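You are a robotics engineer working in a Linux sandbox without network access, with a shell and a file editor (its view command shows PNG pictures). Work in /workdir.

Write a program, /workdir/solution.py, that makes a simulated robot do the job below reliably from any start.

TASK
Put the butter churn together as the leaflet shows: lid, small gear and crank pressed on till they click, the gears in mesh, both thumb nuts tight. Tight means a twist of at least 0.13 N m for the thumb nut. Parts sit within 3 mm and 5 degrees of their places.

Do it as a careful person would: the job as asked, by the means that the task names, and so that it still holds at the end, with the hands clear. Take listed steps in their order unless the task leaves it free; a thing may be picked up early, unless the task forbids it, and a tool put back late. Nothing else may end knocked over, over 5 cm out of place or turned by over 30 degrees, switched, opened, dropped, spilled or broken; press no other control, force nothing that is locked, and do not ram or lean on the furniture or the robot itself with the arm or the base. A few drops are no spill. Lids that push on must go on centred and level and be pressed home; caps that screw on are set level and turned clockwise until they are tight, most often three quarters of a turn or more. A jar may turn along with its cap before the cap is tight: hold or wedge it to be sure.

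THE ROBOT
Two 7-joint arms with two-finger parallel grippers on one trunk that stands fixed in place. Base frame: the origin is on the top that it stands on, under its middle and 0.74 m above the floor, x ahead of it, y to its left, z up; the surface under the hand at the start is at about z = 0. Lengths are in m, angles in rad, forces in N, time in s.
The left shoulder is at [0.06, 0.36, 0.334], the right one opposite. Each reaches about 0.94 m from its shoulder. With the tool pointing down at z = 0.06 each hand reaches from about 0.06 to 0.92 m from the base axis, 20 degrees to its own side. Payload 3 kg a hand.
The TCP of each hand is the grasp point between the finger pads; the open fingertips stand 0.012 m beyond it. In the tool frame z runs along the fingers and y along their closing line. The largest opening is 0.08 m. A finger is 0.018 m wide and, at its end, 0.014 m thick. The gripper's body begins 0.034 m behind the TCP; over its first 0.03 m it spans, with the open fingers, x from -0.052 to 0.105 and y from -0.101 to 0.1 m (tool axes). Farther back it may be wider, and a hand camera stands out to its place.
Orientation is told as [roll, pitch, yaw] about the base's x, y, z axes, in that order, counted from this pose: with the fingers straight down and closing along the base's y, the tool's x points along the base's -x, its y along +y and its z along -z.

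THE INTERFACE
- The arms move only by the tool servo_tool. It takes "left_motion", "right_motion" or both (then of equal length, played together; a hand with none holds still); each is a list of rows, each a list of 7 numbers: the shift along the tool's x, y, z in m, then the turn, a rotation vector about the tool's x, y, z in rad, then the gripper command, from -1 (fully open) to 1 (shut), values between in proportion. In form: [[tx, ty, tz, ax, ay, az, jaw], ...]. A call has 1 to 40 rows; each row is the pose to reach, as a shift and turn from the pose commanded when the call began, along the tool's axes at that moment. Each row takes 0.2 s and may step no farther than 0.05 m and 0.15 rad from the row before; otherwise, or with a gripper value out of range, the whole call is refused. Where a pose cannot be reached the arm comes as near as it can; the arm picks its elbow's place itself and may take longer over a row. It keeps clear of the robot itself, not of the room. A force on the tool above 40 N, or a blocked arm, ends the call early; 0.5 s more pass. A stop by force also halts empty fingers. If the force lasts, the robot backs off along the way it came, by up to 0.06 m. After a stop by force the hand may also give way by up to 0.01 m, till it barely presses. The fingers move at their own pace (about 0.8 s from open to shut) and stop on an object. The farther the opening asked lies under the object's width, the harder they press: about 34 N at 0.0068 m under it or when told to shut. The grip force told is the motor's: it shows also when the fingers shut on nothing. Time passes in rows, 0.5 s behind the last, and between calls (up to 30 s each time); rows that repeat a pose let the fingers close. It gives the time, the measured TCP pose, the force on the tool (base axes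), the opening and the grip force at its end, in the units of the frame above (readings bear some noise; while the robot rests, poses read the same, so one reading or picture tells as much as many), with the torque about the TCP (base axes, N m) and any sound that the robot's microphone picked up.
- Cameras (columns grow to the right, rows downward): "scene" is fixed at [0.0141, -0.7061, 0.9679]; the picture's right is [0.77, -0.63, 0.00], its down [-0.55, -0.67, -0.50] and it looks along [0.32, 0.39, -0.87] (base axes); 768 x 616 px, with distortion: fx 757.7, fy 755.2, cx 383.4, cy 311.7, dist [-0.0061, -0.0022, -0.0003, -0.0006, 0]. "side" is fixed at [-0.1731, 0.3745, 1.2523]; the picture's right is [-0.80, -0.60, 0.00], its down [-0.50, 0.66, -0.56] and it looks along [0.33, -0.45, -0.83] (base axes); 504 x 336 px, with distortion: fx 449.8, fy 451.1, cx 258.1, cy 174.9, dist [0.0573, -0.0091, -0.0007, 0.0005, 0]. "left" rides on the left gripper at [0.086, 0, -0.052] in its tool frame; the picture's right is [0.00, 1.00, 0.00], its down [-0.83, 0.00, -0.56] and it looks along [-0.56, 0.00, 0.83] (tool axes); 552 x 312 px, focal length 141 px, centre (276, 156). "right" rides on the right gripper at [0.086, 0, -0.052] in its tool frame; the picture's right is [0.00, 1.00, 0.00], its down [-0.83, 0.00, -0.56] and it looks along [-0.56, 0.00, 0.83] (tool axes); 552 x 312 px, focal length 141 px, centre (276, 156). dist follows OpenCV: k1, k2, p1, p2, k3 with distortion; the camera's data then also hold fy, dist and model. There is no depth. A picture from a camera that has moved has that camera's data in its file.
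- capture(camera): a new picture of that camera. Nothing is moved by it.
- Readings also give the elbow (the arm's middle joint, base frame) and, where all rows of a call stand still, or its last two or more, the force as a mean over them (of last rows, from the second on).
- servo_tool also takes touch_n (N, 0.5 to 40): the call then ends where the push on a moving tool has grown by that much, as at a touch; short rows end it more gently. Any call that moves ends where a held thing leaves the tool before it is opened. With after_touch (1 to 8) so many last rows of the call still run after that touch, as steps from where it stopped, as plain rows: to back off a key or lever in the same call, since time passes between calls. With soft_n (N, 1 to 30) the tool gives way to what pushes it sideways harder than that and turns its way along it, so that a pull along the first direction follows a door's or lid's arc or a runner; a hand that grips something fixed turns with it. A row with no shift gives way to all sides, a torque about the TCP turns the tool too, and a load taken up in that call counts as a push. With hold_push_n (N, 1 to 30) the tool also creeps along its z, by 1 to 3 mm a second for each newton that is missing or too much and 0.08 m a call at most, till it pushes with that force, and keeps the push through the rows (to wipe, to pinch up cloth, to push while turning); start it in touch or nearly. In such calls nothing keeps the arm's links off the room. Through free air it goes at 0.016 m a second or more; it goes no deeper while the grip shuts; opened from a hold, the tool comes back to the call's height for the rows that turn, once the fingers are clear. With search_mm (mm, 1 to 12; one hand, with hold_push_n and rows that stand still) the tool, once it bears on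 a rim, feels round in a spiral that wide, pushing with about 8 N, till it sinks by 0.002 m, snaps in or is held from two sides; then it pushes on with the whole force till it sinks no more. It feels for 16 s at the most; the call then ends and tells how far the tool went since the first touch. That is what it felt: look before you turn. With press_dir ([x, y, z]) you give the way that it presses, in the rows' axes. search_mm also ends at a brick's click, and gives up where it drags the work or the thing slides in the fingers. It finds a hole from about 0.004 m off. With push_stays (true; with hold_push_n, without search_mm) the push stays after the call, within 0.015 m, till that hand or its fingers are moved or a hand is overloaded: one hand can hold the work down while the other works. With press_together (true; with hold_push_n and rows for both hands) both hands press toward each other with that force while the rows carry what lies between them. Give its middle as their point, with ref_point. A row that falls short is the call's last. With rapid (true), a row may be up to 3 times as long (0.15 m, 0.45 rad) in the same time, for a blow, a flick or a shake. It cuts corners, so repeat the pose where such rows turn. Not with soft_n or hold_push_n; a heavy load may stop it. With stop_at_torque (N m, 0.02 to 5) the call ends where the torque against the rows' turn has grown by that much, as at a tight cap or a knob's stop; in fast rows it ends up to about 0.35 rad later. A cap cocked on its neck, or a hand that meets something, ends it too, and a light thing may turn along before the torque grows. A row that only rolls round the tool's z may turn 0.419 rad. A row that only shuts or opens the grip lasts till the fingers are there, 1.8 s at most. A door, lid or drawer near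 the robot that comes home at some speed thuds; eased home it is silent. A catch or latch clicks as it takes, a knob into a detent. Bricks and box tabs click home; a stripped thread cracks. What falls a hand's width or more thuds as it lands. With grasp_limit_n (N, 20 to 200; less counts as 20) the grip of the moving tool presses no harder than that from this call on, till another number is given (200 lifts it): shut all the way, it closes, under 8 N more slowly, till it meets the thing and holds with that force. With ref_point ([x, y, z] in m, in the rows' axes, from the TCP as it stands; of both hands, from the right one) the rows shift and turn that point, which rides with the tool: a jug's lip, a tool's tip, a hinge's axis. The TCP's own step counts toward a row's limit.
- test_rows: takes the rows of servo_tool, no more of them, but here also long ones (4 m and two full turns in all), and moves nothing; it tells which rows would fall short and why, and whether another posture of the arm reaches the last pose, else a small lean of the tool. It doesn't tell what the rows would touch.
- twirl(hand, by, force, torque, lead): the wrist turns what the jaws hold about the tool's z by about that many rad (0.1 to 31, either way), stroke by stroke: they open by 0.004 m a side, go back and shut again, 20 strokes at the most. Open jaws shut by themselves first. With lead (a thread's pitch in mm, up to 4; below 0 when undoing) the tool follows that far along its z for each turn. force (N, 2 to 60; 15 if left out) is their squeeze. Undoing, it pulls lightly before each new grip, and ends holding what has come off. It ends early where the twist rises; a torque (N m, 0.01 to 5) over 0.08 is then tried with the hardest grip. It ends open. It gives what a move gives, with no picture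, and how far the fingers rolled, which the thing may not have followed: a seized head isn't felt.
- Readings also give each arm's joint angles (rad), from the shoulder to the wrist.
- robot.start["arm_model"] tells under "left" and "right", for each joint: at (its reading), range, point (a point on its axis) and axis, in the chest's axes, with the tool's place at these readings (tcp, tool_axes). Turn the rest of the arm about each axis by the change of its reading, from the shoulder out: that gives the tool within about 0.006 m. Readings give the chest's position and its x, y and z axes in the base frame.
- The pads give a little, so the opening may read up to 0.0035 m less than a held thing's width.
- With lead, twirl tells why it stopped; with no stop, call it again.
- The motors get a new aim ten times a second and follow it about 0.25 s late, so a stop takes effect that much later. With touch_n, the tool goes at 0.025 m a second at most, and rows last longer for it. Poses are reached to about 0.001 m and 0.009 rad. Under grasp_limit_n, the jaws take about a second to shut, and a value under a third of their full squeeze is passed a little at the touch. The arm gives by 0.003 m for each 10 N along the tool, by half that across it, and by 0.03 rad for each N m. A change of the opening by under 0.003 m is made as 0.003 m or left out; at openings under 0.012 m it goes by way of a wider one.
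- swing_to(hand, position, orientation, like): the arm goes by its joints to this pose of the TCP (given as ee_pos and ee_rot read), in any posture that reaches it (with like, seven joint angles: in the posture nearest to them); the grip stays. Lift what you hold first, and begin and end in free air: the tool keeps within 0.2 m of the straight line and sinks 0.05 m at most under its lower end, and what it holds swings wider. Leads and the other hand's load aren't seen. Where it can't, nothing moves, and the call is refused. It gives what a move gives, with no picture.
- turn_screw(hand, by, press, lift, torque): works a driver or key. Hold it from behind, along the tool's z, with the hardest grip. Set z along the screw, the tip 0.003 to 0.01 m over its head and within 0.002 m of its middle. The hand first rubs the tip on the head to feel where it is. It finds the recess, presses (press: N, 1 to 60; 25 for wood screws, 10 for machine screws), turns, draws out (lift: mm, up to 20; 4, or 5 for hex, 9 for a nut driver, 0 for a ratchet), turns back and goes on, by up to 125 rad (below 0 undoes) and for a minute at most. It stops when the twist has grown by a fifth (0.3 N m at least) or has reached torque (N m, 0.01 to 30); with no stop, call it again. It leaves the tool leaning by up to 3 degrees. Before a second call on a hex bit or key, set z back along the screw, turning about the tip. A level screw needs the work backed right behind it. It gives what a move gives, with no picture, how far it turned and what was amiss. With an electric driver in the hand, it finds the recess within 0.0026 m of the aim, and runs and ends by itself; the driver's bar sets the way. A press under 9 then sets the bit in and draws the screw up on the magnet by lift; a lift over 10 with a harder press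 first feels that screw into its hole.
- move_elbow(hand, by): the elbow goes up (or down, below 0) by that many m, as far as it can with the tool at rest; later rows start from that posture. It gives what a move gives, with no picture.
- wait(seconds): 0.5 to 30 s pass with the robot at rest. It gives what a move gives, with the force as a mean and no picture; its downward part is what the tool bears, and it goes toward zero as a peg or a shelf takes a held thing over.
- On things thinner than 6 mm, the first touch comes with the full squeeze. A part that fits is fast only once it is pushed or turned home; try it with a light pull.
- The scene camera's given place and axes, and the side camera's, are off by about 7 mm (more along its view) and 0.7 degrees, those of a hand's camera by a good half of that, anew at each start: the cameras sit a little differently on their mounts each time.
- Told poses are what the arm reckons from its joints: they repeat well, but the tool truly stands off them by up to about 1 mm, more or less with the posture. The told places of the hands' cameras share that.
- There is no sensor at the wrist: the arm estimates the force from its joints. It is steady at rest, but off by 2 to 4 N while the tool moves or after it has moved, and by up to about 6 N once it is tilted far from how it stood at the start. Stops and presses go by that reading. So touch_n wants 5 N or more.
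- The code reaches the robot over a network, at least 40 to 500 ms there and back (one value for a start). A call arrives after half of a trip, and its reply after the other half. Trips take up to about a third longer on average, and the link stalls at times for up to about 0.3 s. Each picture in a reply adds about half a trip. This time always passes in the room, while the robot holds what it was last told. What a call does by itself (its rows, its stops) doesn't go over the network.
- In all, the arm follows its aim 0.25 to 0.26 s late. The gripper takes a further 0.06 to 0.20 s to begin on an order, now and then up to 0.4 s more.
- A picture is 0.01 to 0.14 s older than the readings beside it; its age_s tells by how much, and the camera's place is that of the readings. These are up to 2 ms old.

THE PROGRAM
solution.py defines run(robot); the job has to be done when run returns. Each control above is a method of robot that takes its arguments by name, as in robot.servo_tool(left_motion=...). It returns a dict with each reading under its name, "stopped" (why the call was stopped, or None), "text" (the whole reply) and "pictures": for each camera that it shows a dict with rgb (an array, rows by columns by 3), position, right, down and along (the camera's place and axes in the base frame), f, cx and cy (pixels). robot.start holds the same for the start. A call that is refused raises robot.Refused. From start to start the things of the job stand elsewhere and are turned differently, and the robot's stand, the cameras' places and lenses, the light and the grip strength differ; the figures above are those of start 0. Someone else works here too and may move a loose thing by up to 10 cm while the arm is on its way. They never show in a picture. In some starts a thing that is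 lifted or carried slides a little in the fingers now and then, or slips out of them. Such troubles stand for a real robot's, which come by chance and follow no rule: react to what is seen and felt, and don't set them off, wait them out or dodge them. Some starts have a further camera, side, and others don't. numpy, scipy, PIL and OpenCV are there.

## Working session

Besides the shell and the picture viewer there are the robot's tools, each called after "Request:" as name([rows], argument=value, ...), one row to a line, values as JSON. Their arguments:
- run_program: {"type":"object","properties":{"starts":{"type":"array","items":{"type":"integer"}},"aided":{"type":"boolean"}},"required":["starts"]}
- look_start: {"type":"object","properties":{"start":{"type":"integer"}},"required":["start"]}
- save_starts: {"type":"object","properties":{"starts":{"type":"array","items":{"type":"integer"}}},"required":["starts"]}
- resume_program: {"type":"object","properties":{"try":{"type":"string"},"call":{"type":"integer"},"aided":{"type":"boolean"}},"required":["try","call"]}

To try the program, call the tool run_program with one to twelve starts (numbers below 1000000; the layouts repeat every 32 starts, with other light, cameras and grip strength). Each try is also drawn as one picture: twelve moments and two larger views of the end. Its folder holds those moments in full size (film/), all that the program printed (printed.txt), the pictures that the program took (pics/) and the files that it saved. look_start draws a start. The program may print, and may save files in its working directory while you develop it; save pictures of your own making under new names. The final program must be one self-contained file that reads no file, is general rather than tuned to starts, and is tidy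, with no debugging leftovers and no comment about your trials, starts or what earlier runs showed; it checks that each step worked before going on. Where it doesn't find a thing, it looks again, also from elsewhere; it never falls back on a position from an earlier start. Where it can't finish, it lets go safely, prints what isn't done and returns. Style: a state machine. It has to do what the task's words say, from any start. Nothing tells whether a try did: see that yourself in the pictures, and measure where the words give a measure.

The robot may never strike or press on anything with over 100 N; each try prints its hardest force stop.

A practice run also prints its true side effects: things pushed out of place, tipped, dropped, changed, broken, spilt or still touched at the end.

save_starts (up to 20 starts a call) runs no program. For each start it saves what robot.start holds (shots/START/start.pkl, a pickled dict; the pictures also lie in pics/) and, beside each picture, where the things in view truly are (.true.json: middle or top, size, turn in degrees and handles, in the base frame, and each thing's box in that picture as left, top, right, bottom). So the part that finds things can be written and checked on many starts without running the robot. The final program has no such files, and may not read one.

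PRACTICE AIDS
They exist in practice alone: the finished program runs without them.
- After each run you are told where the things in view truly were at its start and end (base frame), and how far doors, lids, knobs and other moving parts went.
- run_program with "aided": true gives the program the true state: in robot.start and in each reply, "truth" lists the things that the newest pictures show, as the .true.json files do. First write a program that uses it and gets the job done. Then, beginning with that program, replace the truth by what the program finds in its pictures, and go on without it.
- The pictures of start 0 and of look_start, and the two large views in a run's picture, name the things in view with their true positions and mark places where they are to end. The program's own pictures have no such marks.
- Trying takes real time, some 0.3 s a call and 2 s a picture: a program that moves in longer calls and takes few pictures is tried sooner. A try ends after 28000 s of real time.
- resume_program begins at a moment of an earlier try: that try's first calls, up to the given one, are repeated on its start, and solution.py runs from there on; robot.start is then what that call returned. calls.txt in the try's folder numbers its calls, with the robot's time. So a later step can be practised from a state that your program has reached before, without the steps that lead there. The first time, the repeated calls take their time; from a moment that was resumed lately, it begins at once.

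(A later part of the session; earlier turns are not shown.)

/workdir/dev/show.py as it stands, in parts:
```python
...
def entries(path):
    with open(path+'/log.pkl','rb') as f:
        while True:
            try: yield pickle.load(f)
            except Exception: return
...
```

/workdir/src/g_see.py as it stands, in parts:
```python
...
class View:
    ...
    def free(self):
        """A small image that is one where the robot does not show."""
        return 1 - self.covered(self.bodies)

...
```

```bash
cd /workdir && cat src/c_kin.py dev/ds.py dev/runlog.py dev/logger.py dev/show.py dev/aid.py dev/load.py dev/mk.sh dev/ed.py
```

```text
# ---------------------------------------------------------------- the robot's body

def hand_spheres(opening):
    """Spheres that fill the gripper, in the tool's frame; the fingers come first."""
    half = opening / MM / 2
    fingers = [beads((-3, side * (half + y), z), (3, side * (half + y), z), radius, 2)
               for side in (-1, 1) for y, z, radius in ((7, 5, 7), (8, -5, 7), (14, -16, 9), (16, -27, 9))]
    body = [beads((x, -91, -44), (x, 91, -44), 10, 14) for x in (-9, 9)]
    body += [beads((0, -80, -62), (0, 80, -62), 23, 8), beads((0, -77, -82), (0, 77, -82), 27, 7),
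             beads((-38, 0, -57), (-38, 0, -80), 19, 2), beads((92, 0, -65), (92, 0, -65), 21, 1),
             beads((40, 0, -98), (68, 0, -80), 12, 2), beads((0, -58, -125), (0, 58, -125), 29, 2),
             beads((0, 0, -135), (0, 0, -240), 47, 4)]
    return np.vstack(fingers + body) * MM


FINGER_SPHERES = 16
PAD_MIDDLE = 4.8 * MM
MAST = Shape(Round(52, 0, 35), Block((-35, 35), (-35, 35), (0, 82)), Balls(MM * np.vstack([
    beads((4, 0, 90), (-150, 0, 620), 19, 30), beads((-130, 0, 670), (-110, 0, 820), 80, 3)])))
PEDESTAL = Shape(Round(82, 0, 90), Round(62, 90, 400), Block((-155, 0), (-97, 97), (0, 60)), Round(70, 0, 120, x=-45))


class Chain:
    """Forward and inverse kinematics of one arm, for many postures at once."""

    SHOULDER_SPHERES = 3
    NEAR_SPHERES = 13

    def __init__(self, model, chest):
        self.rest = np.array(model["at"])
        self.axes = unit(np.array(model["axis"]))
        self.points = np.array(model["point"]) + chest
        self.low, self.high = np.array(model["range"]).T
        self.tcp = shift(*(np.array(model["tcp"]) + chest))
        self.tcp[:3, :3] = Rotation.from_matrix(np.array(model["tool_axes"]).T).as_matrix()
        self.foot = shift(*self.points[0, :2])
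        self.sense = np.sign(self.axes[0, 2])
        self.roll_sense = np.sign(self.axes[6] @ self.tcp[:3, 2])
        shoulder, upper, elbow, wrist = self.points[[1, 2, 3, 4]]
        forearm = self.axes[4] * ((wrist - elbow) @ self.axes[4])
        across = self.axes[[1, 3, 5]]
        rows = [(1, beads(shoulder - 0.07 * across[0], shoulder + 0.07 * across[0], 0.062, 3)),
                (1, beads(0.7 * shoulder + 0.3 * upper, 0.2 * shoulder + 0.8 * upper, 0.062, 4)),
                (2, beads(elbow - 0.06 * across[1], elbow + 0.06 * across[1], 0.06, 3)),
                (3, beads(wrist - 0.8 * forearm, wrist - 0.55 * forearm, 0.062, 3)),
                (4, beads(wrist - 0.4 * forearm + 0.06 * across[2], wrist + 0.075 * across[2], 0.052, 4)),
                (5, beads(wrist, wrist, 0.06, 1))]
        self.link_of = np.concatenate([[link] * len(spheres) for link, spheres in rows])
        self.link_spheres = np.vstack([spheres for _, spheres in rows])

    def links(self, postures):
        """How each link has moved from its place in the model: postures x 7 x 4 x 4."""
        angles = np.atleast_2d(postures) - self.rest
        steps = np.tile(np.eye(4), angles.shape + (1, 1))
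        turns = Rotation.from_rotvec((angles[..., None] * self.axes).reshape(-1, 3)).as_matrix()
        steps[..., :3, :3] = turns.reshape(-1, 7, 3, 3)
        steps[..., :3, 3] = self.points - np.einsum("nkij,kj->nki", steps[..., :3, :3], self.points)
        for k in range(1, 7):
            steps[:, k] = steps[:, k - 1] @ steps[:, k]
        return steps

    def tool(self, postures):
        return self.links(postures)[:, 6] @ self.tcp

    def spheres(self, postures, carried):
        """Centres and radii of the links' spheres, then of those carried in the tool's frame."""
        rest = np.vstack([self.link_spheres[:, :3], apply(self.tcp, carried[:, :3])])
        moves = self.links(postures)[:, np.r_[self.link_of, [6] * len(carried)]]
        centres = np.einsum("nkij,kj->nki", moves[..., :3, :3], rest) + moves[..., :3, 3]
        return centres, np.r_[self.link_spheres[:, 3], carried[:, 3]]

    def guess(self, targets, swivel):
        """Elbow-up postures that point the arm at the targets."""
        flange = targets[:, :3, 3] - 0.2 * targets[:, :3, 2] - self.foot[:3, 3]
        bearing = np.arctan2(flange[:, 1], flange[:, 0])
        far = np.clip((np.hypot(flange[:, 0], flange[:, 1]) - 0.3) / 0.45, 0, 1)
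        roll = wrap(np.arctan2(-targets[:, 0, 1], targets[:, 1, 1]) - bearing)
        zero = np.zeros(len(targets))
        return np.stack([self.sense * bearing - swivel, far - 0.2, zero + swivel, 2.8 - 1.7 * far, zero,
                         0.6 + 0.4 * far, -self.sense * roll], axis=1)

    def solve(self, targets, postures):
        """Postures near the given ones, with the same third joint, that reach the targets; and which do."""
        postures = np.array(np.broadcast_to(postures, (len(targets), 7)))
        free = [0, 1, 3, 4, 5, 6]
        for _ in range(14):
            links = self.links(postures)
            tool = links[:, 6] @ self.tcp
            error = np.c_[targets[:, :3, 3] - tool[:, :3, 3],
                          0.25 * rotvec(targets[:, :3, :3] @ tool[:, :3, :3].transpose(0, 2, 1))]
            if np.abs(error).max() < 1e-4:
                break
            axes = np.einsum("nkij,kj->nki", links[..., :3, :3], self.axes)
            points = np.einsum("nkij,kj->nki", links[..., :3, :3], self.points) + links[..., :3, 3]
            jacobian = np.concatenate([np.cross(axes, tool[:, None, :3, 3] - points), 0.25 * axes], 2)[:, free]
            step = np.linalg.solve(jacobian @ jacobian.transpose(0, 2, 1) + 3e-4 * np.eye(6),
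                                   jacobian @ error[..., None])[..., 0]
            postures[:, free] += step / np.maximum(1, np.abs(step).max(1, keepdims=True) / 0.6)
            postures[:, :6] = np.clip(postures[:, :6], self.low[:6], self.high[:6])
        middle = (self.low[6] + self.high[6]) / 2
        postures[:, 6] = middle + wrap(postures[:, 6] - middle)
        return postures, length(error) < 1e-3

    def all_round(self, distances, heights, rolls):
        """Easy postures all round the shoulder, with the fingers down."""
        x, y = self.foot[:2, 3]
        poses = np.array([pointing(x + r * np.cos(a), y + r * np.sin(a), z, a + roll)
                          for a, r, z, roll in grid(ROUND, distances, heights, rolls)])
        postures, good = self.solve(poses, self.guess(poses, 0.0))
        return postures[good & (self.slack(postures) > 0.2)]

    def slack(self, postures):
        """How far the joint nearest to its end is from it."""
        return np.minimum(postures - self.low, self.high - postures).min(-1)


exec(open('/workdir/dev/load.py').read())
import show
def dataset(path):
    """Replay with calibrated mounts; each view has .state, .done and .things (true)."""
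    R=Replay(path); notes=[(e[0],e[3]) for e in R.log if e[1]=='note']
    ms=[w for n,w in notes if w[1]=='mounts']
    if not ms:
        job=Job(Tape(path)); job.start(); job.survey(); ms=[(0,0,[a.mount for a in job.room.arms])]
    for a,m in zip(R.arms,ms[0][2]): a.mount=m
    for v in R.views:
        v.state,v.done=[w[2:4] for n,w in notes if w[1]=='state' and n<v.n][-1]; v.things=[true_thing(t) for t in v.truth or []]; v.load=[]
    return R
def overlay(v,things,centre,half=60,z=5):
    c=np.clip(v.project(centre),half,v.size-half).astype(int)-half
    im=cv2.resize(v.rgb[c[1]:c[1]+2*half,c[0]:c[0]+2*half,::-1],None,fx=z,fy=z,interpolation=cv2.INTER_CUBIC)
    for t in things:
        for p in (v.project(outline(v,t,[o for o in things if o is not t])[:,:3])-c)*z: cv2.circle(im,(int(p[0]),int(p[1])),1,(255,0,255),-1)
    return im
def why(room,arm,q,opening=None):
    c,r=arm.chain.spheres(q,hand_spheres(opening) if opening else arm.carried()); c=c[0]; other=room.other(arm); out=[]
    for k,(n,o) in enumerate(room.walls()): d=o-c@n-r; out.append((d.min(),f'wall{k}',d.argmin()))
    d=c[:,2]-r-room.floor; d[:13]=9; out.append((d.min(),'floor',d.argmin()))
    for th,name in [(t,t.kind.name) for t in room.things]+list(zip(room.fixtures,('mast','pedL','pedR')))+[(other.body(other.parked,0.08) if opening else other.body(other.posture,other.gap),'other')]:
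        d=th.kind.distance(th.pose,c)-r-th.margin
        if th.pose is arm.chain.foot: d[:13]=9
        out.append((d.min(),name,d.argmin()))
    return [(float(round(a*1e3,1)),b,int(c)) for a,b,c in sorted(out)[:3]]
def readlog(path):
    out=[]
    with open(path+'/log.pkl','rb') as f:
        while True:
            try: e=pickle.load(f)
            except Exception: return out
            if e[1]!='note':
                for p in e[3].get('pictures',{}).values(): p['rgb']=cv2.imdecode(p['rgb'],1)
            out.append(e)
class Replay:
    """Views of a logged run, with the truth."""
    def __init__(s,path,limit=None):
        s.log=readlog(path); s.start=s.log[0][3]; s.arms=[Arm(s,n) for n in ('left','right')]; s.room=Room(s.arms); s.eyes=Eyes(s,s.room); s.views=[]; s.T={}
        s.see(s.start)
        for n,name,kw,r in s.log[1:]:
            if name=='note': continue
            if name=='capture':
                a=s.arms[kw['camera']=='right']; v=View(r['pictures'][a.name],s.room,a); v.n=n; v.truth=r.get('truth'); s.views.append(v)
                if limit and len(s.views)>=limit: break
                if not limit: s.see(r)
            elif 'left_ee_pos' in r:
                for a in s.arms: a.note(r)
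    def see(s,r):
        for t in r.get('truth') or []: s.T[(t['name'],tuple(t['centre']))]=t
class End(BaseException): pass
class Tape:
    """A robot that answers from a log."""
    class Refused(Exception): pass
    def __init__(s,path): s.log=[e for e in readlog(path) if e[1]!='note']; s.start=s.log[0][3]; s.k=0
    def __getattr__(s,name):
        def call(**kw):
            s.k+=1
            if s.k>=len(s.log) or s.log[s.k][1]!=name: s.last=(name,kw); raise End
            return s.log[s.k][3]
        return call
class Ghost:
    """A robot that moves at once and always shows its first pictures."""
    class Refused(Exception): pass
    def __init__(s,k):
        s.start=start(k); s.r=dict(s.start); s.r['stopped']=None; s.A={n:Arm(s,n) for n in ('left','right')}; s.time=0; s.shots=[]
    def put(s,n,q):
        T=s.A[n].chain.tool(q)[0]; s.time+=0.7+np.abs(q-s.r[n+'_joint angles']).max()/0.7; s.r=dict(s.r)
        s.r[n+'_joint angles']=list(q); s.r[n+'_ee_pos']=T[:3,3]; s.r[n+'_ee_rot']=Rotation.from_matrix((T@DOWN)[:3,:3]).as_euler('xyz'); return s.r
    def swing_to(s,hand,like,**k): return s.put(hand,np.array(like))
    def servo_tool(s,**k):
        n='left' if 'left_motion' in k else 'right'; row=k[n+'_motion'][-1]; q=np.array(s.r[n+'_joint angles']); c=s.A[n].chain
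        return s.put(n,c.solve((c.tool(q)[0]@shift(*row[:3])@turn(*row[3:6]))[None],q)[0][0])
    def capture(s,camera):
        a=s.A[camera]; p=dict(s.start['pictures'][camera]); M=a.chain.tool(s.r[camera+'_joint angles'])[0]@inverse(a.pose)
        p['position']=apply(M,p['position'])
        for k in ('right','down','along'): p[k]=M[:3,:3]@p[k]
        s.shots.append((camera[0],(M@a.pose)[:2,3].round(2).tolist(),round(heading(M@a.pose@DOWN)/DEG)))
        return {'pictures':{camera:p}}


# ---- development only
import pickle as _pk, time as _tm, traceback as _tb
class _Log:
    def __init__(s, robot):
        s.r = robot; s.start = robot.start; s.Refused = robot.Refused; s.n = 0; s.t = 0; s.truth = robot.start.get("truth")
        s.f = open("log.pkl", "wb"); s.put("start", {}, robot.start)
    def put(s, name, kw, r):
        r = dict(r); s.t = r.get("t", s.t); s.truth = r.get("truth") or s.truth
        r["pictures"] = {k: {**p, "rgb": cv2.imencode(".png", p["rgb"])[1]} for k, p in r.get("pictures", {}).items()}
        _pk.dump((s.n, name, kw, r), s.f); s.f.flush()
    def note(s, *what):
        _pk.dump((s.n, "note", {}, what), s.f); s.f.flush()
    def __getattr__(s, name):
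        def call(**kw):
            r = getattr(s.r, name)(**kw); s.n += 1; s.put(name, kw, r); return r
        return call
def DEBUG(*what):
    LOG.note(round(LOG.t), *[w for w in what if not isinstance(w, View)])
Job.MOST_TROUBLES = 3
_run = run
def run(robot):
    global LOG
    LOG = _Log(robot); t0 = _tm.time(); c0 = _tm.process_time()
    try: _run(LOG)
    except Exception: print("CRASH", [(f.name, f.lineno) for f in _tb.extract_tb(__import__("sys").exc_info()[2])][-3:], _tb.format_exc().splitlines()[-1][:200])
    print(f"[calls {LOG.n} sim {LOG.t:.0f} real {_tm.time()-t0:.0f} cpu {_tm.process_time()-c0:.0f}]")
import sys,pickle,numpy as np
np.set_printoptions(precision=1,suppress=True,linewidth=200)
def entries(path):
    with open(path+'/log.pkl','rb') as f:
        while True:
            try: yield pickle.load(f)
            except Exception: return
def fmt(w):
    if isinstance(w,np.ndarray) and w.shape==(4,4): return str((w[:3,3]*1e3).round(1))
    if isinstance(w,list) and w and isinstance(w[0],(tuple,np.ndarray)): return ''
    if isinstance(w,np.ndarray): return np.array2string(w,precision=2)
    return str(w).replace('np.float64','').replace('np.float32','')
if __name__=='__main__':
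    path=sys.argv[1]; keys=sys.argv[2].split(',') if len(sys.argv)>2 and sys.argv[2] else None; lo=int(sys.argv[3]) if len(sys.argv)>3 else 0; hi=int(sys.argv[4]) if len(sys.argv)>4 else 1e9
    line=''
    for n,name,kw,r in entries(path):
        if not lo<=n<=hi: continue
        if name=='note':
            if r[1]=='state':
                if r[2] in('PLAN','RECOVER','SURVEY'): print(line); line=''
                line+=f' <{r[2]}{r[3] if r[2]=="PLAN" else ""} c{n} t{r[0]}>'
            elif keys is None or r[1] in keys: line+=' '+' '.join(map(fmt,r[1:]))+';'
        elif keys and 'calls' in keys and name!='capture':
            s='left' if 'left_motion' in kw or kw.get('hand')=='left' else 'right'
            line+=f"\n  {n} {name[:5]} {s[0]} {len(kw.get(s+'_motion',[]))} { {k:v for k,v in kw.items() if k not in ('left_motion','right_motion','hand','position','orientation','like')} } p={np.array(r[s+'_ee_pos'])*1e3} r={np.degrees(r[s+'_ee_rot'])} F={np.array(r[s+'_wrist_force'])} Mz={r[s+'_moment'][2]:.2f} g={r[s+'_finger_gap']*1e3:.1f} {(r['stopped'] or '')[:50]}"
    print(line)
NAMES={'small gear':SMALL_GEAR,'thumb nut':NUT,'black sleeve':SLEEVE,'large gear':LARGE_GEAR,'gear bridge':BRIDGE,'butter churn crank':CRANK,'butter churn lid':LID,'maple paddle':PADDLE,'butter churn jar':JAR,'butter churn leaflet':LEAFLET}
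BOX={JAR:(0,0,62.5),PADDLE:(0,0,74),LID:(0,0,34),SMALL_GEAR:(0,0,8),LARGE_GEAR:(0,0,28.5),SLEEVE:(0,0,16),BRIDGE:(0,20.5,4.5),NUT:(0,0,6.5),CRANK:(29.5,0,19.5)}
def true_thing(t):
    k=NAMES[t['name']]; c=t['centre']; R=turn(z=t['yaw']*DEG)
    if k is LEAFLET: return Thing(k,shift(c[0],c[1])@R@k.rests[0],0.012)
    p=shift(*c)@R@turn(x=t['tilt']*DEG if t['tilt']>20 else 0)@shift(*-np.array(BOX[k])*MM)
    if t['tilt']<=20 and p[2,3]<0.002: p[2,3]=0
    return Thing(k,p)
import os,sys,glob,time,pickle; sys.path.insert(0,'/workdir/dev')
for f in sorted(glob.glob('/workdir/src/[a-i]_*.py')): exec(compile(open(f).read(),f,'exec'))
exec(open('/workdir/dev/aid.py').read())
from truth import truth,start
from cam import proj
np.set_printoptions(precision=3,suppress=True,linewidth=200)
class Fake:
    def __init__(s,k): s.start=start(k)
def sheet(tiles,n,name='/workdir/dev/m.png'):
    tiles=list(tiles)+[0*tiles[0]]*(-len(tiles)%n)
    cv2.imwrite(name,np.vstack([np.hstack(tiles[i:i+n]) for i in range(0,len(tiles),n)]))
exec(open('/workdir/dev/runlog.py').read())
def DEBUG(*w): pass
cd /workdir; cat src/[a-i]_*.py dev/logger.py > solution.py; python -m pyflakes solution.py 2>/dev/null || python -c "import ast;ast.parse(open('solution.py').read())"
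def sub(f,*pairs):
    f='/workdir/src/'+f if '/' not in f else f
    s=open(f).read()
    for a,b in zip(pairs[::2],pairs[1::2]):
        assert s.count(a)==1,(f,a,s.count(a))
        s=s.replace(a,b)
    open(f,'w').write(s)
def between(f,a,b,new):
    f='/workdir/src/'+f; s=open(f).read(); i=s.index(a); j=s.index(b,i) if b else len(s); open(f,'w').write(s[:i]+new+s[j:])
```

```bash
cd /workdir && ls runs | tail -12; ls runs/022_*/ | head -30; for d in runs/022_*; do echo "== $d"; cat $d/printed.txt | tail -8; done; python dev/show.py runs/022_*60* "locate,hold,aim,take,seat,press,height,gone,survey,blocked" 2>&1 | cut -c1-1500 | tail -8
```

```text
020_start37
020_start51
020_start60
021_start37
021_start51
021_start60
022_start32
022_start35
022_start37
022_start40
022_start51
022_start60
runs/022_start32/:
calls.txt
film
film.png
log.pkl
pics
printed.txt
solution.py

runs/022_start35/:
calls.txt
film
film.png
log.pkl
pics
printed.txt
solution.py

runs/022_start37/:
calls.txt
film
film.png
log.pkl
pics
printed.txt
solution.py

runs/022_start40/:
calls.txt
film
== runs/022_start32
pick: the lid is no longer held as it was taken
pick: the lid is no longer held as it was taken
check: the sleeve sits too high
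Not done: sleeve, sleeve, bridge, thumb nut, thumb nut, crank
[calls 296 sim 497 real 832 cpu 81]
== runs/022_start35
The butter churn is put together.
[calls 673 sim 1182 real 2660 cpu 70]
== runs/022_start37
pick: the paddle is no longer held as it was taken
pick: the bridge is no longer held as it was taken
aim: the thumb nut is no longer held as it was taken
Not done: thumb nut, thumb nut, crank
[calls 350 sim 575 real 957 cpu 82]
== runs/022_start40
The butter churn is put together.
[calls 678 sim 1052 real 2458 cpu 62]
== runs/022_start51
The butter churn is put together.
[calls 544 sim 816 real 1706 cpu 68]
== runs/022_start60
aim: the thumb nut does not stay put in the fingers
survey: the jar or the leaflet was not found
survey: the jar or the leaflet was not found
Not done: thumb nut, crank
[calls 786 sim 1351 real 2749 cpu 144]
 <PLAN6 c238 t424> <PICK c238 t424> locate bridge [(1.7)] [ 208.8 -180.5    0. ]; locate bridge [(1.78), (0.43)] [ 209.6 -180.     0. ]; take 31.4 [-26.2   0.   13.5]; <AIM c250 t442> hold 1.29 1.64 [ 0.9 -0.1  0. ] [-1.8  0.2  1.9] [ 0. -0.  0.]; locate churn [(1.37)] [237.8  -6.5   0. ]; hold 1.27 1.67 [ 0.7 -0.2  0. ] [-3.   0.2  2.4] [ 0. -0. -0.]; locate churn [(1.37)] [237.2  -6.3   0. ]; aim [-1.8 -0.5  0.2]; hold 1.33 1.7 [-0.3 -0.1  0. ] [-3.3  0.3  2. ] [ 0. -0. -0.]; locate churn [(1.37)] [237.4  -6.6   0. ]; aim [-0.1 -0.6 -0.1]; <SEAT c260 t454> seat bridge True -0.2 1; <CHECK c261 t460> height 1.2 [ 0.1  0.2 -2.2];
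 <PLAN7 c265 t463> <PICK c265 t463> locate thumb nut [(2.13)] [ 297.2 -294.8    0. ]; locate thumb nut [(1.78), (1.64)] [ 297.6 -294.     0. ]; take 23.8 [ 0.6  0.  15.1]; <AIM c276 t481> hold 1.02 1.21 [ 2.8 -0.3  0. ] [ 0.9 -0.2  1.5] [0. 2. 0.]; locate churn [(1.23)] [235.8  -7.8   0. ]; hold 1.07 1.2 [-0.3  0.6  0. ] [-1.3  0.4  1. ] [0. 2. 0.]; locate churn [(1.22)] [236.   -7.8   0. ]; aim [ 0.5 -0.4 -0.5]; <SEAT c285 t496> seat thumb nut True 12.9 1; seat thumb nut True 5.9 1; <TIGHTEN c288 t502> <CHECK c582 t899> height 1.41 [-0.3  0.1 -1.8];
 <PLAN8 c585 t902> <PICK c585 t902> locate thumb nut [(1.96)] [ 229.2 -285.6    0. ]; locate thumb nut [(1.81), (1.67)] [ 229.8 -284.8    0. ]; take 23.8 [-0.2 -0.  15. ]; <AIM c599 t924> hold 1.07 1.19 [3.7 0.5 0. ] [-1.1  0.5  3.2] [ 0. -1.  0.]; locate churn [(0.61)] [237.   -8.5   0. ]; hold 1.1 1.19 [-0.2  0.   0. ] [-2.2 -0.   1.4] [0. 1. 0.]; locate churn [(0.59)] [240.8  -9.3   0. ]; aim [ 7.3 -1.3 -0.1]; hold 1.07 1.18 [0.  0.1 0. ] [-2.5 -0.   1.7] [0. 1. 0.]; locate churn [(0.84)] [246.3 -13.7   0. ]; aim [11.1 -5.4  0.3]; hold 1.11 1.21 [-0.1 -0.1  0. ] [-2.1 -0.1  1.4] [0. 1. 0.]; locate churn [(1.14)] [248.1 -11.5   0. ]; aim [4.1 0.9 0.1];
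 <RECOVER c610 t941>
 <SURVEY c620 t964> survey ['churn'] ;
 <RECOVER c701 t1141>
 <SURVEY c703 t1159> survey ['churn'] ;
 <RECOVER c782 t1324> <FINISH c784 t1342>
```

```bash
cd /workdir && grep -l twirl dev/*.py runs/*/solution.py | head; grep -h twirl runs/*/calls.txt | head; ls runs | wc -l; python dev/show.py runs/022_start60 "calls,stroke,firm" 288 312 | cut -c1-230
```

```text
dev/ex11.py
dev/ex7.py
runs/011_start28/solution.py
runs/012_start28/solution.py
runs/016_start28/solution.py
132 187.7 s twirl
134 229.1 s twirl
136 280.7 s twirl
138 332.4 s twirl
201 313.4 s twirl
47

  288 servo l 5 {'touch_n': 10} p=[235.9 -48.9 192. ] r=[-0.1 -0.1 15.6] F=[0.8 0.5 1.3] Mz=-0.03 g=23.8 stopped in row 3 (left hand): the force on the too <TIGHTEN c288 t502>
  289 servo l 1 {} p=[235.9 -48.9 192. ] r=[ 0.  -0.1 15.6] F=[1.3 0.3 0.6] Mz=-0.01 g=37.0 
  290 servo l 2 {} p=[233.5 -49.6 191.8] r=[-0.1 -0.1 15.6] F=[1.  0.2 0.3] Mz=0.01 g=37.0 
  291 servo l 2 {} p=[232.3 -49.3 191.8] r=[-0.1 -0.1 15.6] F=[0.8 0.6 0.1] Mz=-0.21 g=37.0 
  292 servo l 2 {} p=[232.5 -49.4 192.7] r=[ 0.2  0.3 15.6] F=[0.3 0.6 0.1] Mz=-0.28 g=37.0 
  293 servo l 19 {'stop_at_torque': 0.16} p=[234.2 -48.4 192.5] r=[ -0.2   0.2 -79. ] F=[1.  3.7 1.3] Mz=-0.22 g=23.8 stopped in row 9 (left hand): the torque grew by t stroke 1.7 True -0.22 1 23.8;
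  294 servo l 1 {} p=[234.  -49.5 192.4] r=[ -0.3   0.2 -79. ] F=[-0.1  0.3  0.8] Mz=-0.25 g=37.0 
  295 servo l 5 {} p=[234.5 -49.6 192.4] r=[ 0.2  0.1 16.2] F=[-1.3  1.1 -0.7] Mz=-0.33 g=37.0 
  296 servo l 2 {} p=[232.6 -48.9 191.9] r=[ 0.2  0.1 15.3] F=[ 0.1  0.8 -0.6] Mz=-0.21 g=37.0 
  297 servo l 2 {} p=[232.5 -49.7 191.7] r=[-0.2  0.  15.7] F=[-0.1  0.1 -0.8] Mz=-0.10 g=37.0 
  298 servo l 2 {} p=[232.4 -50.5 191.7] r=[-0.3 -0.1 15.6] F=[-3.2  5.4 16.7] Mz=-0.15 g=24.1 
  299 servo l 1 {} p=[232.5 -50.7 191.6] r=[-0.6 -0.2 11.9] F=[-3.9  6.6 16.1] Mz=-0.19 g=24.1 
  300 servo l 1 {} p=[232.6 -50.7 191.4] r=[-0.2 -0.2  7.9] F=[-4.1  7.3 17.8] Mz=-0.11 g=23.8 
  301 servo l 1 {} p=[232.5 -50.1 191.3] r=[-0.4 -0.4  3.7] F=[-5.6  5.2 18.2] Mz=-0.10 g=23.8 
  302 servo l 1 {} p=[232.5 -50.  191.3] r=[-0.4 -0.4 -0.2] F=[-4.4  5.4 17.9] Mz=-0.06 g=23.8 
  303 servo l 1 {} p=[232.7 -50.4 191.3] r=[-0.2 -0.4 -4.3] F=[-4.5  5.6 18.7] Mz=-0.08 g=23.8 
  304 servo l 1 {} p=[232.9 -50.3 191.2] r=[-0.3 -0.3 -8.2] F=[-4.2  6.1 17.9] Mz=-0.28 g=23.8 
  305 servo l 1 {} p=[233.1 -50.7 191. ] r=[ -0.3  -0.4 -12.5] F=[-3.   6.8 17.8] Mz=-0.15 g=23.8 
  306 servo l 1 {} p=[233.  -50.3 190.9] r=[ -0.4  -0.4 -16.4] F=[-3.   6.8 16.2] Mz=-0.18 g=23.8  firm -0.15 [-0.19 -0.11 -0.1  -0.06 -0.08 -0.28 -0.15 -0.18] 16; stroke 2.2 False -0.18 16 23.8;
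  307 servo l 1 {} p=[232.8 -49.5 190.8] r=[ -0.4  -0.3 -16.4] F=[-2.2  5.5  6.6] Mz=-0.36 g=23.8 
  308 servo l 1 {} p=[232.7 -49.1 190.7] r=[ -0.5  -0.2 -16.4] F=[-1.5  1.6  1.5] Mz=-0.11 g=37.0 
  309 servo l 2 {} p=[233.1 -49.9 188.9] r=[-0.2 -0.1 16.7] F=[-1.   2.7 -0.5] Mz=-0.12 g=37.0 
  310 servo l 2 {} p=[232.5 -49.5 191.7] r=[-0.3 -0.1 15. ] F=[-0.5  2.   0. ] Mz=-0.27 g=37.0 
  311 servo l 2 {} p=[232.7 -49.5 191.5] r=[ 0.   0.3 15.5] F=[ 0.   1.8 -0.1] Mz=-0.34 g=37.0 
  312 servo l 19 {'stop_at_torque': 0.16} p=[232.9 -50.1 191.4] r=[-0.1  0.2  5.7] F=[ 0.2 -0.7  1. ] Mz=-0.19 g=24.1 stopped in row 4 (left hand): the torque grew by t stroke 2.4 True -0.19 1 24.1;
```

View /workdir/runs/022_start60/film.png

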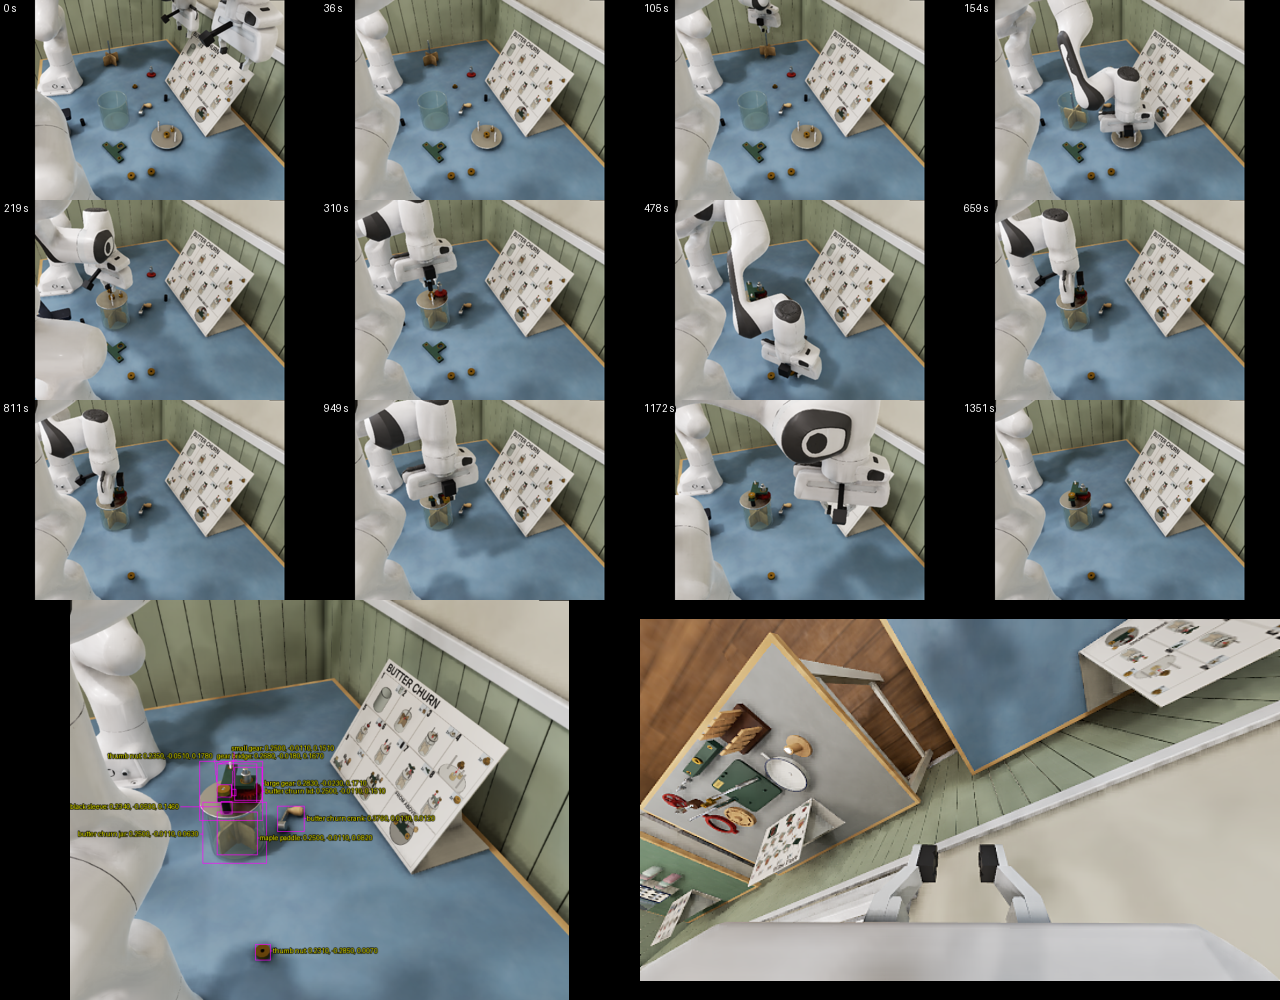

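```bash
cd /workdir && cat dev/ex7.py | cut -c1-220; echo ------; cat dev/ex11.py | cut -c1-220; for r in 011 012 016; do echo == $r; cut -c1-420 runs/${r}_start28/printed.txt | tail -22; done
```

```text
def run(robot):
    a=Aid(robot); L=a.L; sync(L); a.cap('scene'); a.cap('side'); print(a.T.keys())
    j=np.array([0.2366,-0.0067,0]); ly=np.radians(-105.2)
    at=lambda x,y:j+Rz(ly)@[x,y,0]
    D=np.radians
    pick(L,[0.102,0.024],0.031,rpy(0,0,D(-146)),up=0.27,open_=0.03)
    s=at(-0.042,0)
    L.go([s[0],s[1],0.27],rpy(0,0,ly),step=0.05); exact(L,[s[0],s[1],0.225]); a.cap('left','sleeve over'); a.tell('black sleeve')
    L.go([s[0],s[1],0.163],step=0.004,touch_n=6); sh(L,'sleeve touch')
    if L.mp[2]>0.19:
        push(L,6,5,search_mm=4); sync(L); L.go([L.p[0],L.p[1],0.163],step=0.004,touch_n=6); sh(L,'sleeve touch')
    leave(L,0.26,0.025); a.cap('left','sleeve on'); a.tell('black sleeve','butter churn lid')
    b=a.c('gear bridge'); by=a.yaw('gear bridge'); a.tell('gear bridge')
    pick(L,b,0.0138,rpy(0,0,by),up=0.25,open_=0.08); a.cap('left','bridge held'); a.tell('gear bridge')
    s=at(0,0.0205)
    L.go([s[0],s[1],0.25],rpy(0,0,ly),step=0.05); exact(L,[s[0],s[1],0.222]); a.cap('left','bridge over'); a.tell('gear bridge','large gear','black sleeve')
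    L.go([s[0],s[1],0.170],step=0.004,touch_n=6); sh(L,'bridge touch'); a.cap('left','bridge touch'); a.tell('gear bridge')
    if L.mp[2]>0.179:
        push(L,6,5,search_mm=4); sync(L); L.go([L.p[0],L.p[1],0.170],step=0.004,touch_n=6); sh(L,'bridge touch')
    leave(L,0.26,0.08); a.cap('left','bridge on'); a.tell('gear bridge','butter churn lid')
    n=sorted(a.T['thumb nut'],key=lambda t:-t['centre'][0])
    pick(L,n[1]['centre'],0.0155,rpy(0,0,D(-70)),up=0.23,open_=0.045)
    s=at(0.042,0)
    L.go([s[0],s[1],0.23],rpy(0,0,D(-70)),step=0.05); exact(L,[s[0],s[1],0.208]); a.cap('left','nut over'); a.tell('thumb nut')
    L.go([s[0],s[1],0.180],step=0.003,touch_n=5); sh(L,'nut touch'); a.cap('left','nut touch'); a.tell('thumb nut')
    print(L.last['text'])
    for i in range(3):
        r=robot.twirl(hand='left',by=12,lead=1.0,torque=0.2); L.take(r); sync(L); sh(L,'twirl'); print(r['text']); a.cap('left','twirl'); a.tell('thumb nut','butter churn jar','butter churn lid')
        if r['stopped']: break
------
def rollrows(a0,a1,z,jw,step=0.415):
    n=max(1,int(np.ceil(abs(a1-a0)/step))); return [[0,0,z,0,0,float(a0+(a1-a0)*k/n),jw] for k in range(1,n+1)]
def run(robot):
    a=Aid(robot); L=a.L; sync(L); a.cap('scene')
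    D=np.radians; op=jaw(0.033); L.jaw=op
    def rv(rows,tag,**k):
        r=robot.servo_tool(left_motion=rows,**k); L.take(r); print(tag,L.last['t'],np.round(L.mp*1e3,1),round(np.degrees(torpy(L.mR)[2]),1),L.F,L.M,L.gap,extra(r)[:90].replace('stops so far: 1, the hardest at 40 N',''));
    def look(t):
        a.cap('left',t); print('   ',[(t['name'][-3:],t['centre'],t['yaw'],t['tilt']) for n in ('thumb nut','butter churn jar','butter churn lid') for t in a.T[n] if t['centre'][2]>0.05])
    L.go([0.2258,-0.047,0.1875],rpy(0,0,D(48)),hold=1)
    rv([[0,0,0,0,0,0,1]],'shut',grasp_limit_n=200)
    rv([[0,0,0.004,0,0,0,1]]+rollrows(0,5.3,0.004,1),'stroke',stop_at_torque=0.3); look('s')
    rv([[0,0,0,0,0,0,op]]+[[0,0,-0.004,0,0,0,op]]+rollrows(0,-5.3,-0.004,op),'back')
    sync(L); L.go([0.2258,-0.047,0.1870],rpy(0,0,D(48)),hold=1)
    rv([[0,0,0,0,0,0,1]],'shut')
    rv([[0,0,0.006,0,0,0,1]]*3,'press')
    for i in range(20):
        rv(rollrows(0,0.15,0,1)*3,'step')
        if i%3==2: look('step')
        if L.M[2]>0.3: break
    look('end')
    for i in range(4):
        rv(rollrows(0,0.05,0,1)*3,'step')
    look('end')
    r=robot.wait(seconds=2); L.take(r); print(L.F,L.M)
    rv([[0,0,0,0,0,0,op]]+[[0,0,-0.006,0,0,0,op]]*2,'open'); look('open')
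    r=robot.twirl(hand='left',by=1.0,force=20,torque=0.2,lead=1.0); L.take(r); print(r['t'],extra(r)); look('twirl')
    L.jaw=op; sync(L); leave(L,0.26,0.04); look('nut on')
== 011
left_grip_force: 34.1
left_joint angles: [1.087, -0.099, 0.098, 2.578, 0.014, 0.665, -0.047]
left_elbow: [0.076, 0.3119, 0.6571]
right_ee_pos: [0.4006, -0.4997, 0.3495]
right_ee_rot: [0.0, 0.0, 0.0]
right_wrist_force: [-1.0, 2.3, 1.4]
right_mean force: [-1.13, 2.21, 1.41]
right_moment: [-0.24, -0.17, -0.02]
right_finger_gap: 0.0799
right_grip_force: 0.1
right_joint angles: [-0.124, -0.592, -0.239, 2.58, -0.145, 1.145, -0.264]
right_elbow: [-0.052, -0.3659, 0.6411]
chest position: [0.0001, -0.0002, 0.3339]
chest axes: [[1.0, 0.0, 0.0], [0.0, 1.0, 0.0], [0.0, 0.0, 1.0]]
stops so far: 1, the hardest at 40 N
fingers rolled: 0.0
strokes: 0
stopped: the jaws are shut, and hold nothing
     thumb nut [0.298, -0.294, 0.007] 51.0 0 [0.0, 0.013]
     thumb nut [0.23, -0.285, 0.007] 145.0 0 [0.0, 0.013]
     butter churn jar [0.237, -0.007, 0.063] -173.0 0 [0.0, 0.125]
     butter churn lid [0.237, -0.007, 0.151] -105.0 0 [0.117, 0.185]
== 012
dict_keys(['butter churn jar', 'maple paddle', 'large gear', 'gear bridge', 'black sleeve', 'butter churn lid', 'small gear', 'thumb nut', 'butter churn crank', 'butter churn leaflet'])
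grip: t=177.6 p=[ 297.4 -294.1   14.9] rpy=[-1.000e-01  0.000e+00 -1.051e+02] F=[ 1.3 -1.1  0.4] M=[0.19 0.02 0.01] gap=0.0238 gf=44.7 stops so far: 1, the hardest at 40 N
     thumb nut [0.226, -0.047, 0.2] 52.0 0 [0.193, 0.206]
     thumb nut [0.23, -0.285, 0.007] 145.0 0 [0.0, 0.013]
nut touch: t=186.4 p=[225.4 -47.8 191.9] rpy=[ 1.000e-01  1.000e-01 -1.048e+02] F=[ 1.5 -0.1  1.3] M=[-0.03  0.2  -0.02] gap=0.0238 gf=44.1 stops so far: 1, the hardest at 40 N | stopped in row 8 (left hand): the force on the tool changed by as much as was asked; the commanded pose now lies on the row's line, as far along as the tool got
     thumb nut [0.226, -0.047, 0.184] 52.0 0 [0.177, 0.19]
     thumb nut [0.23, -0.285, 0.007] 145.0 0 [0.0, 0.013]
twirl: t=229.1 p=[226.4 -48.8 188.7] rpy=[1.000e-01 3.000e-01 1.073e+02] F=[ 2.  -0.2 -0.2] M=[0.1  0.29 0.03] gap=0.0378 gf=0.1 stops so far: 1, the hardest at 40 N | fingers rolled: 12.008 | strokes: 5
     thumb nut [0.225, -0.048, 0.182] 90.0 0 [0.175, 0.188]
     thumb nut [0.23, -0.285, 0.007] 145.0 0 [0.0, 0.013]
     butter churn jar [0.236, -0.007, 0.063] -173.0 0 [0.0, 0.125]
     butter churn lid [0.236, -0.007, 0.151] -106.0 0 [0.117, 0.185]
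twirl: t=280.7 p=[225.6 -48.5 185.6] rpy=[  0.2  -0.5 140. ] F=[ 0.5 -0.2 -0.6] M=[ 0.01  0.05 -0.01] gap=0.0378 gf=0.3 stops so far: 1, the hardest at 40 N | fingers rolled: 12.008 | strokes: 5
     thumb nut [0.226, -0.048, 0.18] 124.0 0 [0.173, 0.186]
     thumb nut [0.23, -0.285, 0.007] 145.0 0 [0.0, 0.013]
     butter churn jar [0.237, -0.008, 0.063] -173.0 0 [0.0, 0.125]
     butter churn lid [0.237, -0.008, 0.151] -105.0 0 [0.117, 0.185]
twirl: t=332.4 p=[224.5 -48.9 183.5] rpy=[ -0.3  -0.2 171.7] F=[ 0.9 -2.2 -0.2] M=[ 0.28  0.06 -0.04] gap=0.0378 gf=0.2 stops so far: 1, the hardest at 40 N | fingers rolled: 12.008 | strokes: 5
     thumb nut [0.224, -0.049, 0.178] 156.0 0 [0.171, 0.184]
     thumb nut [0.23, -0.285, 0.007] 145.0 0 [0.0, 0.013]
     butter churn jar [0.237, -0.009, 0.063] -175.0 0 [0.0, 0.125]
     butter churn lid [0.237, -0.009, 0.151] -108.0 0 [0.117, 0.185]
== 016
    [('nut', [0.226, -0.048, 0.178], -98.0, 0), ('jar', [0.237, -0.007, 0.063], -172.0, 0), ('lid', [0.237, -0.007, 0.151], -105.0, 0)]
step 287.1 [226.1 -47.9 187. ] -37.8 [-1.8  2.4 13.8] [0.19 0.04 0.19] 0.0238 
step 288.3 [226.1 -47.9 187. ] -46.5 [-2.3  0.5 12. ] [0.19 0.12 0.16] 0.0238 
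step 289.6 [226.1 -47.9 187. ] -54.8 [-1.2  1.5 11.1] [-0.03  0.24  0.16] 0.0238 
    [('nut', [0.226, -0.048, 0.178], -124.0, 0), ('jar', [0.237, -0.007, 0.063], -172.0, 0), ('lid', [0.237, -0.007, 0.151], -105.0, 0)]
step 291.0 [226.2 -48.  186.8] -63.5 [-3.6  0.9 10. ] [-0.03  0.07  0.23] 0.0238 
step 292.3 [226.2 -48.5 186.2] -72.0 [-1.8  1.   9.1] [-0.02  0.23  0.14] 0.0241 
step 293.5 [226.2 -48.3 185.7] -81.2 [-1.5  1.   8. ] [-0.03 -0.05 -0.01] 0.0238 
    [('nut', [0.226, -0.048, 0.178], -131.0, 0), ('jar', [0.237, -0.007, 0.063], -172.0, 0), ('lid', [0.237, -0.007, 0.151], -105.0, 0)]
step 295.0 [226.1 -48.4 185.2] -89.2 [-2.7 -3.8  6. ] [-0.01 -0.11  0.35] 0.0234 
    [('nut', [0.226, -0.048, 0.178], -132.0, 0), ('jar', [0.237, -0.007, 0.063], -172.0, 0), ('lid', [0.237, -0.007, 0.151], -105.0, 0)]
step 296.5 [225.9 -48.4 185.2] -92.0 [-2.1  0.2  8.1] [0.03 0.04 0.29] 0.0234 
step 297.8 [226.  -47.6 185.3] -94.9 [0.2 1.3 6.3] [0.06 0.12 0.23] 0.0234 
step 299.0 [226.2 -47.3 184.9] -97.7 [-0.6  2.2  8. ] [0.12 0.02 0.27] 0.0234 
step 300.3 [226.7 -47.2 184.9] -100.6 [-0.6  1.8  6.9] [0.12 0.07 0.13] 0.0234 
    [('nut', [0.227, -0.046, 0.178], -142.0, 0), ('jar', [0.243, -0.007, 0.063], -179.0, 0), ('lid', [0.243, -0.007, 0.151], -112.0, 0)]
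[-0.1  2.   6.6] [0.1  0.1  0.07]
open 305.1 [226.4 -46.9 187.5] -101.2 [ 0.2 -0.3 -2.3] [ 0.07  0.01 -0.08] 0.0335 
    [('nut', [0.227, -0.046, 0.178], -142.0, 0), ('jar', [0.243, -0.007, 0.063], -179.0, 0), ('lid', [0.243, -0.007, 0.151], -112.0, 0)]
313.4 stops so far: 1, the hardest at 40 N | fingers rolled: 0.995 | strokes: 1
    [('nut', [0.227, -0.046, 0.178], -142.0, 0), ('jar', [0.243, -0.007, 0.063], -180.0, 0), ('lid', [0.243, -0.007, 0.151], -112.0, 0)]
    [('nut', [0.227, -0.046, 0.178], -142.0, 0), ('jar', [0.243, -0.007, 0.063], -180.0, 0), ('lid', [0.243, -0.007, 0.151], -112.0, 0)]
```

```bash
cd /workdir && cat > dev/t18.py <<'E'
import sys; sys.path.insert(0,'dev')
from show import *
for k in (35,40,51,60):
    print('==',k); st=None; line=''; free=[]
    for n,name,kw,r in entries(f'runs/022_start{k}'):
        if name=='note':
            if r[1]=='state':
                if st=='TIGHTEN': print(line); print('   open-finger Mz mean %.2f sd %.2f n %d'%(np.mean(free),np.std(free),len(free)), 't',r[0]-t0); line=''; free=[]; show=2
                st=r[2]; t0=r[0]
            if st=='TIGHTEN' and r[1]=='stroke': line+=f" {r[2]}{'!' if r[3] else ''}"
            if st=='TIGHTEN' and r[1]=='firm': line+=f" [{np.mean(r[3][3:]):.2f} F{r[4]}]"; last=r
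        elif name=='capture':
            j=[t for t in r.get('truth') or [] if t['name'].endswith('lid')]
            if j and st in('AIM','CHECK') and j[0]['centre'][2]>0.1:
                s=(j[0]['centre'],j[0]['yaw'])
                if s!=globals().get('ps'): print('   lid',st,n,s)
                ps=s
        elif st=='TIGHTEN':
            s='left' if 'left_motion' in kw else 'right'
            if r[s+'_finger_gap']>0.03: free.append(r[s+'_moment'][2])
E
python dev/t18.py
```

```text
== 35
   lid AIM 65 ([0.309, -0.129, 0.28], -113.0)
   lid AIM 67 ([0.309, -0.129, 0.206], -113.0)
   lid CHECK 73 ([0.31, -0.128, 0.151], -114.0)
   lid CHECK 175 ([0.309, -0.13, 0.151], -113.0)
   lid CHECK 225 ([0.309, -0.129, 0.151], -113.0)
   lid CHECK 272 ([0.31, -0.129, 0.151], -114.0)
 4.7 9.3 10.5! [0.07 F12] 11.0 15.6 17.8! [0.15 F13] 18.3 19.3! [0.05 F11] 19.8 24.4 29.0 30.3! [0.10 F13] 30.8 35.3 35.6! [0.33 F10] 36.1
   open-finger Mz mean 0.10 sd 0.06 n 62 t 215
   lid CHECK 423 ([0.308, -0.135, 0.151], -119.0)
 2.8! [0.09 F15] 3.3 4.6! [0.11 F12] 5.2 9.9 14.7 19.4 20.3! [0.06 F16] 20.8 25.5 30.2 32.1! [0.11 F13] 32.6 33.3! [0.16 F15] 33.7 36.4! [0.36 F12] 36.8
   open-finger Mz mean 0.10 sd 0.05 n 71 t 236
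   lid CHECK 620 ([0.306, -0.139, 0.151], -116.0)
   lid CHECK 669 ([0.307, -0.139, 0.151], -115.0)
== 40
   lid AIM 67 ([0.411, -0.147, 0.28], -58.0)
   lid AIM 71 ([0.41, -0.145, 0.206], -58.0)
   lid CHECK 79 ([0.412, -0.145, 0.151], -58.0)
   lid CHECK 112 ([0.413, -0.146, 0.151], -56.0)
   lid CHECK 143 ([0.413, -0.146, 0.151], -57.0)
   lid CHECK 228 ([0.414, -0.146, 0.151], -57.0)
 0.5! [0.10 F15] 1.1 1.7! [0.07 F11] 2.2 6.6! [-0.07 F15] 7.2 12.0 12.1! [0.05 F15] 12.7 17.5 22.4 22.5! [0.04 F14] 23.1 23.8! [0.04 F14] 24.4 29.3 34.1 37.0! [0.13 F14] 37.6 37.6! [0.26 F10] 38.2
   open-finger Mz mean 0.02 sd 0.07 n 78 t 236
   lid CHECK 432 ([0.418, -0.145, 0.151], -56.0)
 4.8 9.7 14.5 19.3 24.2 26.0! [0.02 F11] 26.6 26.8! [0.04 F15] 27.3 27.5! [0.04 F12] 28.0 32.8 34.7! [0.05 F15] 35.3 37.7! [0.19 F13] 38.2
   open-finger Mz mean -0.00 sd 0.07 n 62 t 188
   lid CHECK 605 ([0.414, -0.146, 0.151], -69.0)
== 51
   lid AIM 62 ([0.415, 0.012, 0.279], -73.0)
   lid AIM 65 ([0.414, 0.013, 0.206], -73.0)
   lid CHECK 72 ([0.413, 0.015, 0.151], -70.0)
   lid CHECK 108 ([0.414, 0.015, 0.151], -69.0)
   lid CHECK 231 ([0.413, 0.016, 0.151], -71.0)
 4.8 4.8! [0.16 F14] 5.4
   open-finger Mz mean 0.05 sd 0.09 n 12 t 34
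   lid CHECK 309 ([0.415, 0.012, 0.151], -82.0)
 0.3! [0.07 F17] 0.8 5.8 10.7 15.6 17.9! [0.08 F18] 18.4 19.9! [0.06 F17] 20.4 25.3 30.3 35.2 37.9! [0.38 F14] 38.5
   open-finger Mz mean 0.03 sd 0.06 n 50 t 153
   lid CHECK 461 ([0.414, 0.012, 0.151], -81.0)
   lid CHECK 540 ([0.415, 0.012, 0.151], -81.0)
== 60
   lid AIM 86 ([0.237, -0.007, 0.28], -93.0)
   lid AIM 88 ([0.236, -0.006, 0.207], -93.0)
   lid CHECK 96 ([0.237, -0.005, 0.151], -94.0)
   lid CHECK 158 ([0.238, -0.005, 0.151], -93.0)
   lid CHECK 184 ([0.237, -0.006, 0.151], -92.0)
   lid CHECK 264 ([0.237, -0.006, 0.151], -93.0)
 1.7! [-0.15 F16] 2.2 2.4! [-0.17 F16] 3.0 3.0! [-0.20 F14] 3.5 8.5 13.4 18.3 18.4! [-0.17 F12] 19.0 22.4! [-0.17 F15] 23.0 24.1! [-0.22 F13] 24.7 24.7! [-0.15 F14] 25.3 25.5! [-0.17 F14] 26.1 26.2! [-0.09 F14] 26.8 31.8 31.9! [-0.25 F14] 32.5 33.2! [-0.12 F15] 33.8 35.5! [-0.17 F14] 36.2 36.2! [-0.17 F15] 36.8 39.2! [0.01 F15] 39.8 39.9! [0.18 F12] 40.5
   open-finger Mz mean -0.21 sd 0.09 n 121 t 397
   lid CHECK 584 ([0.25, -0.011, 0.151], -110.0)
```

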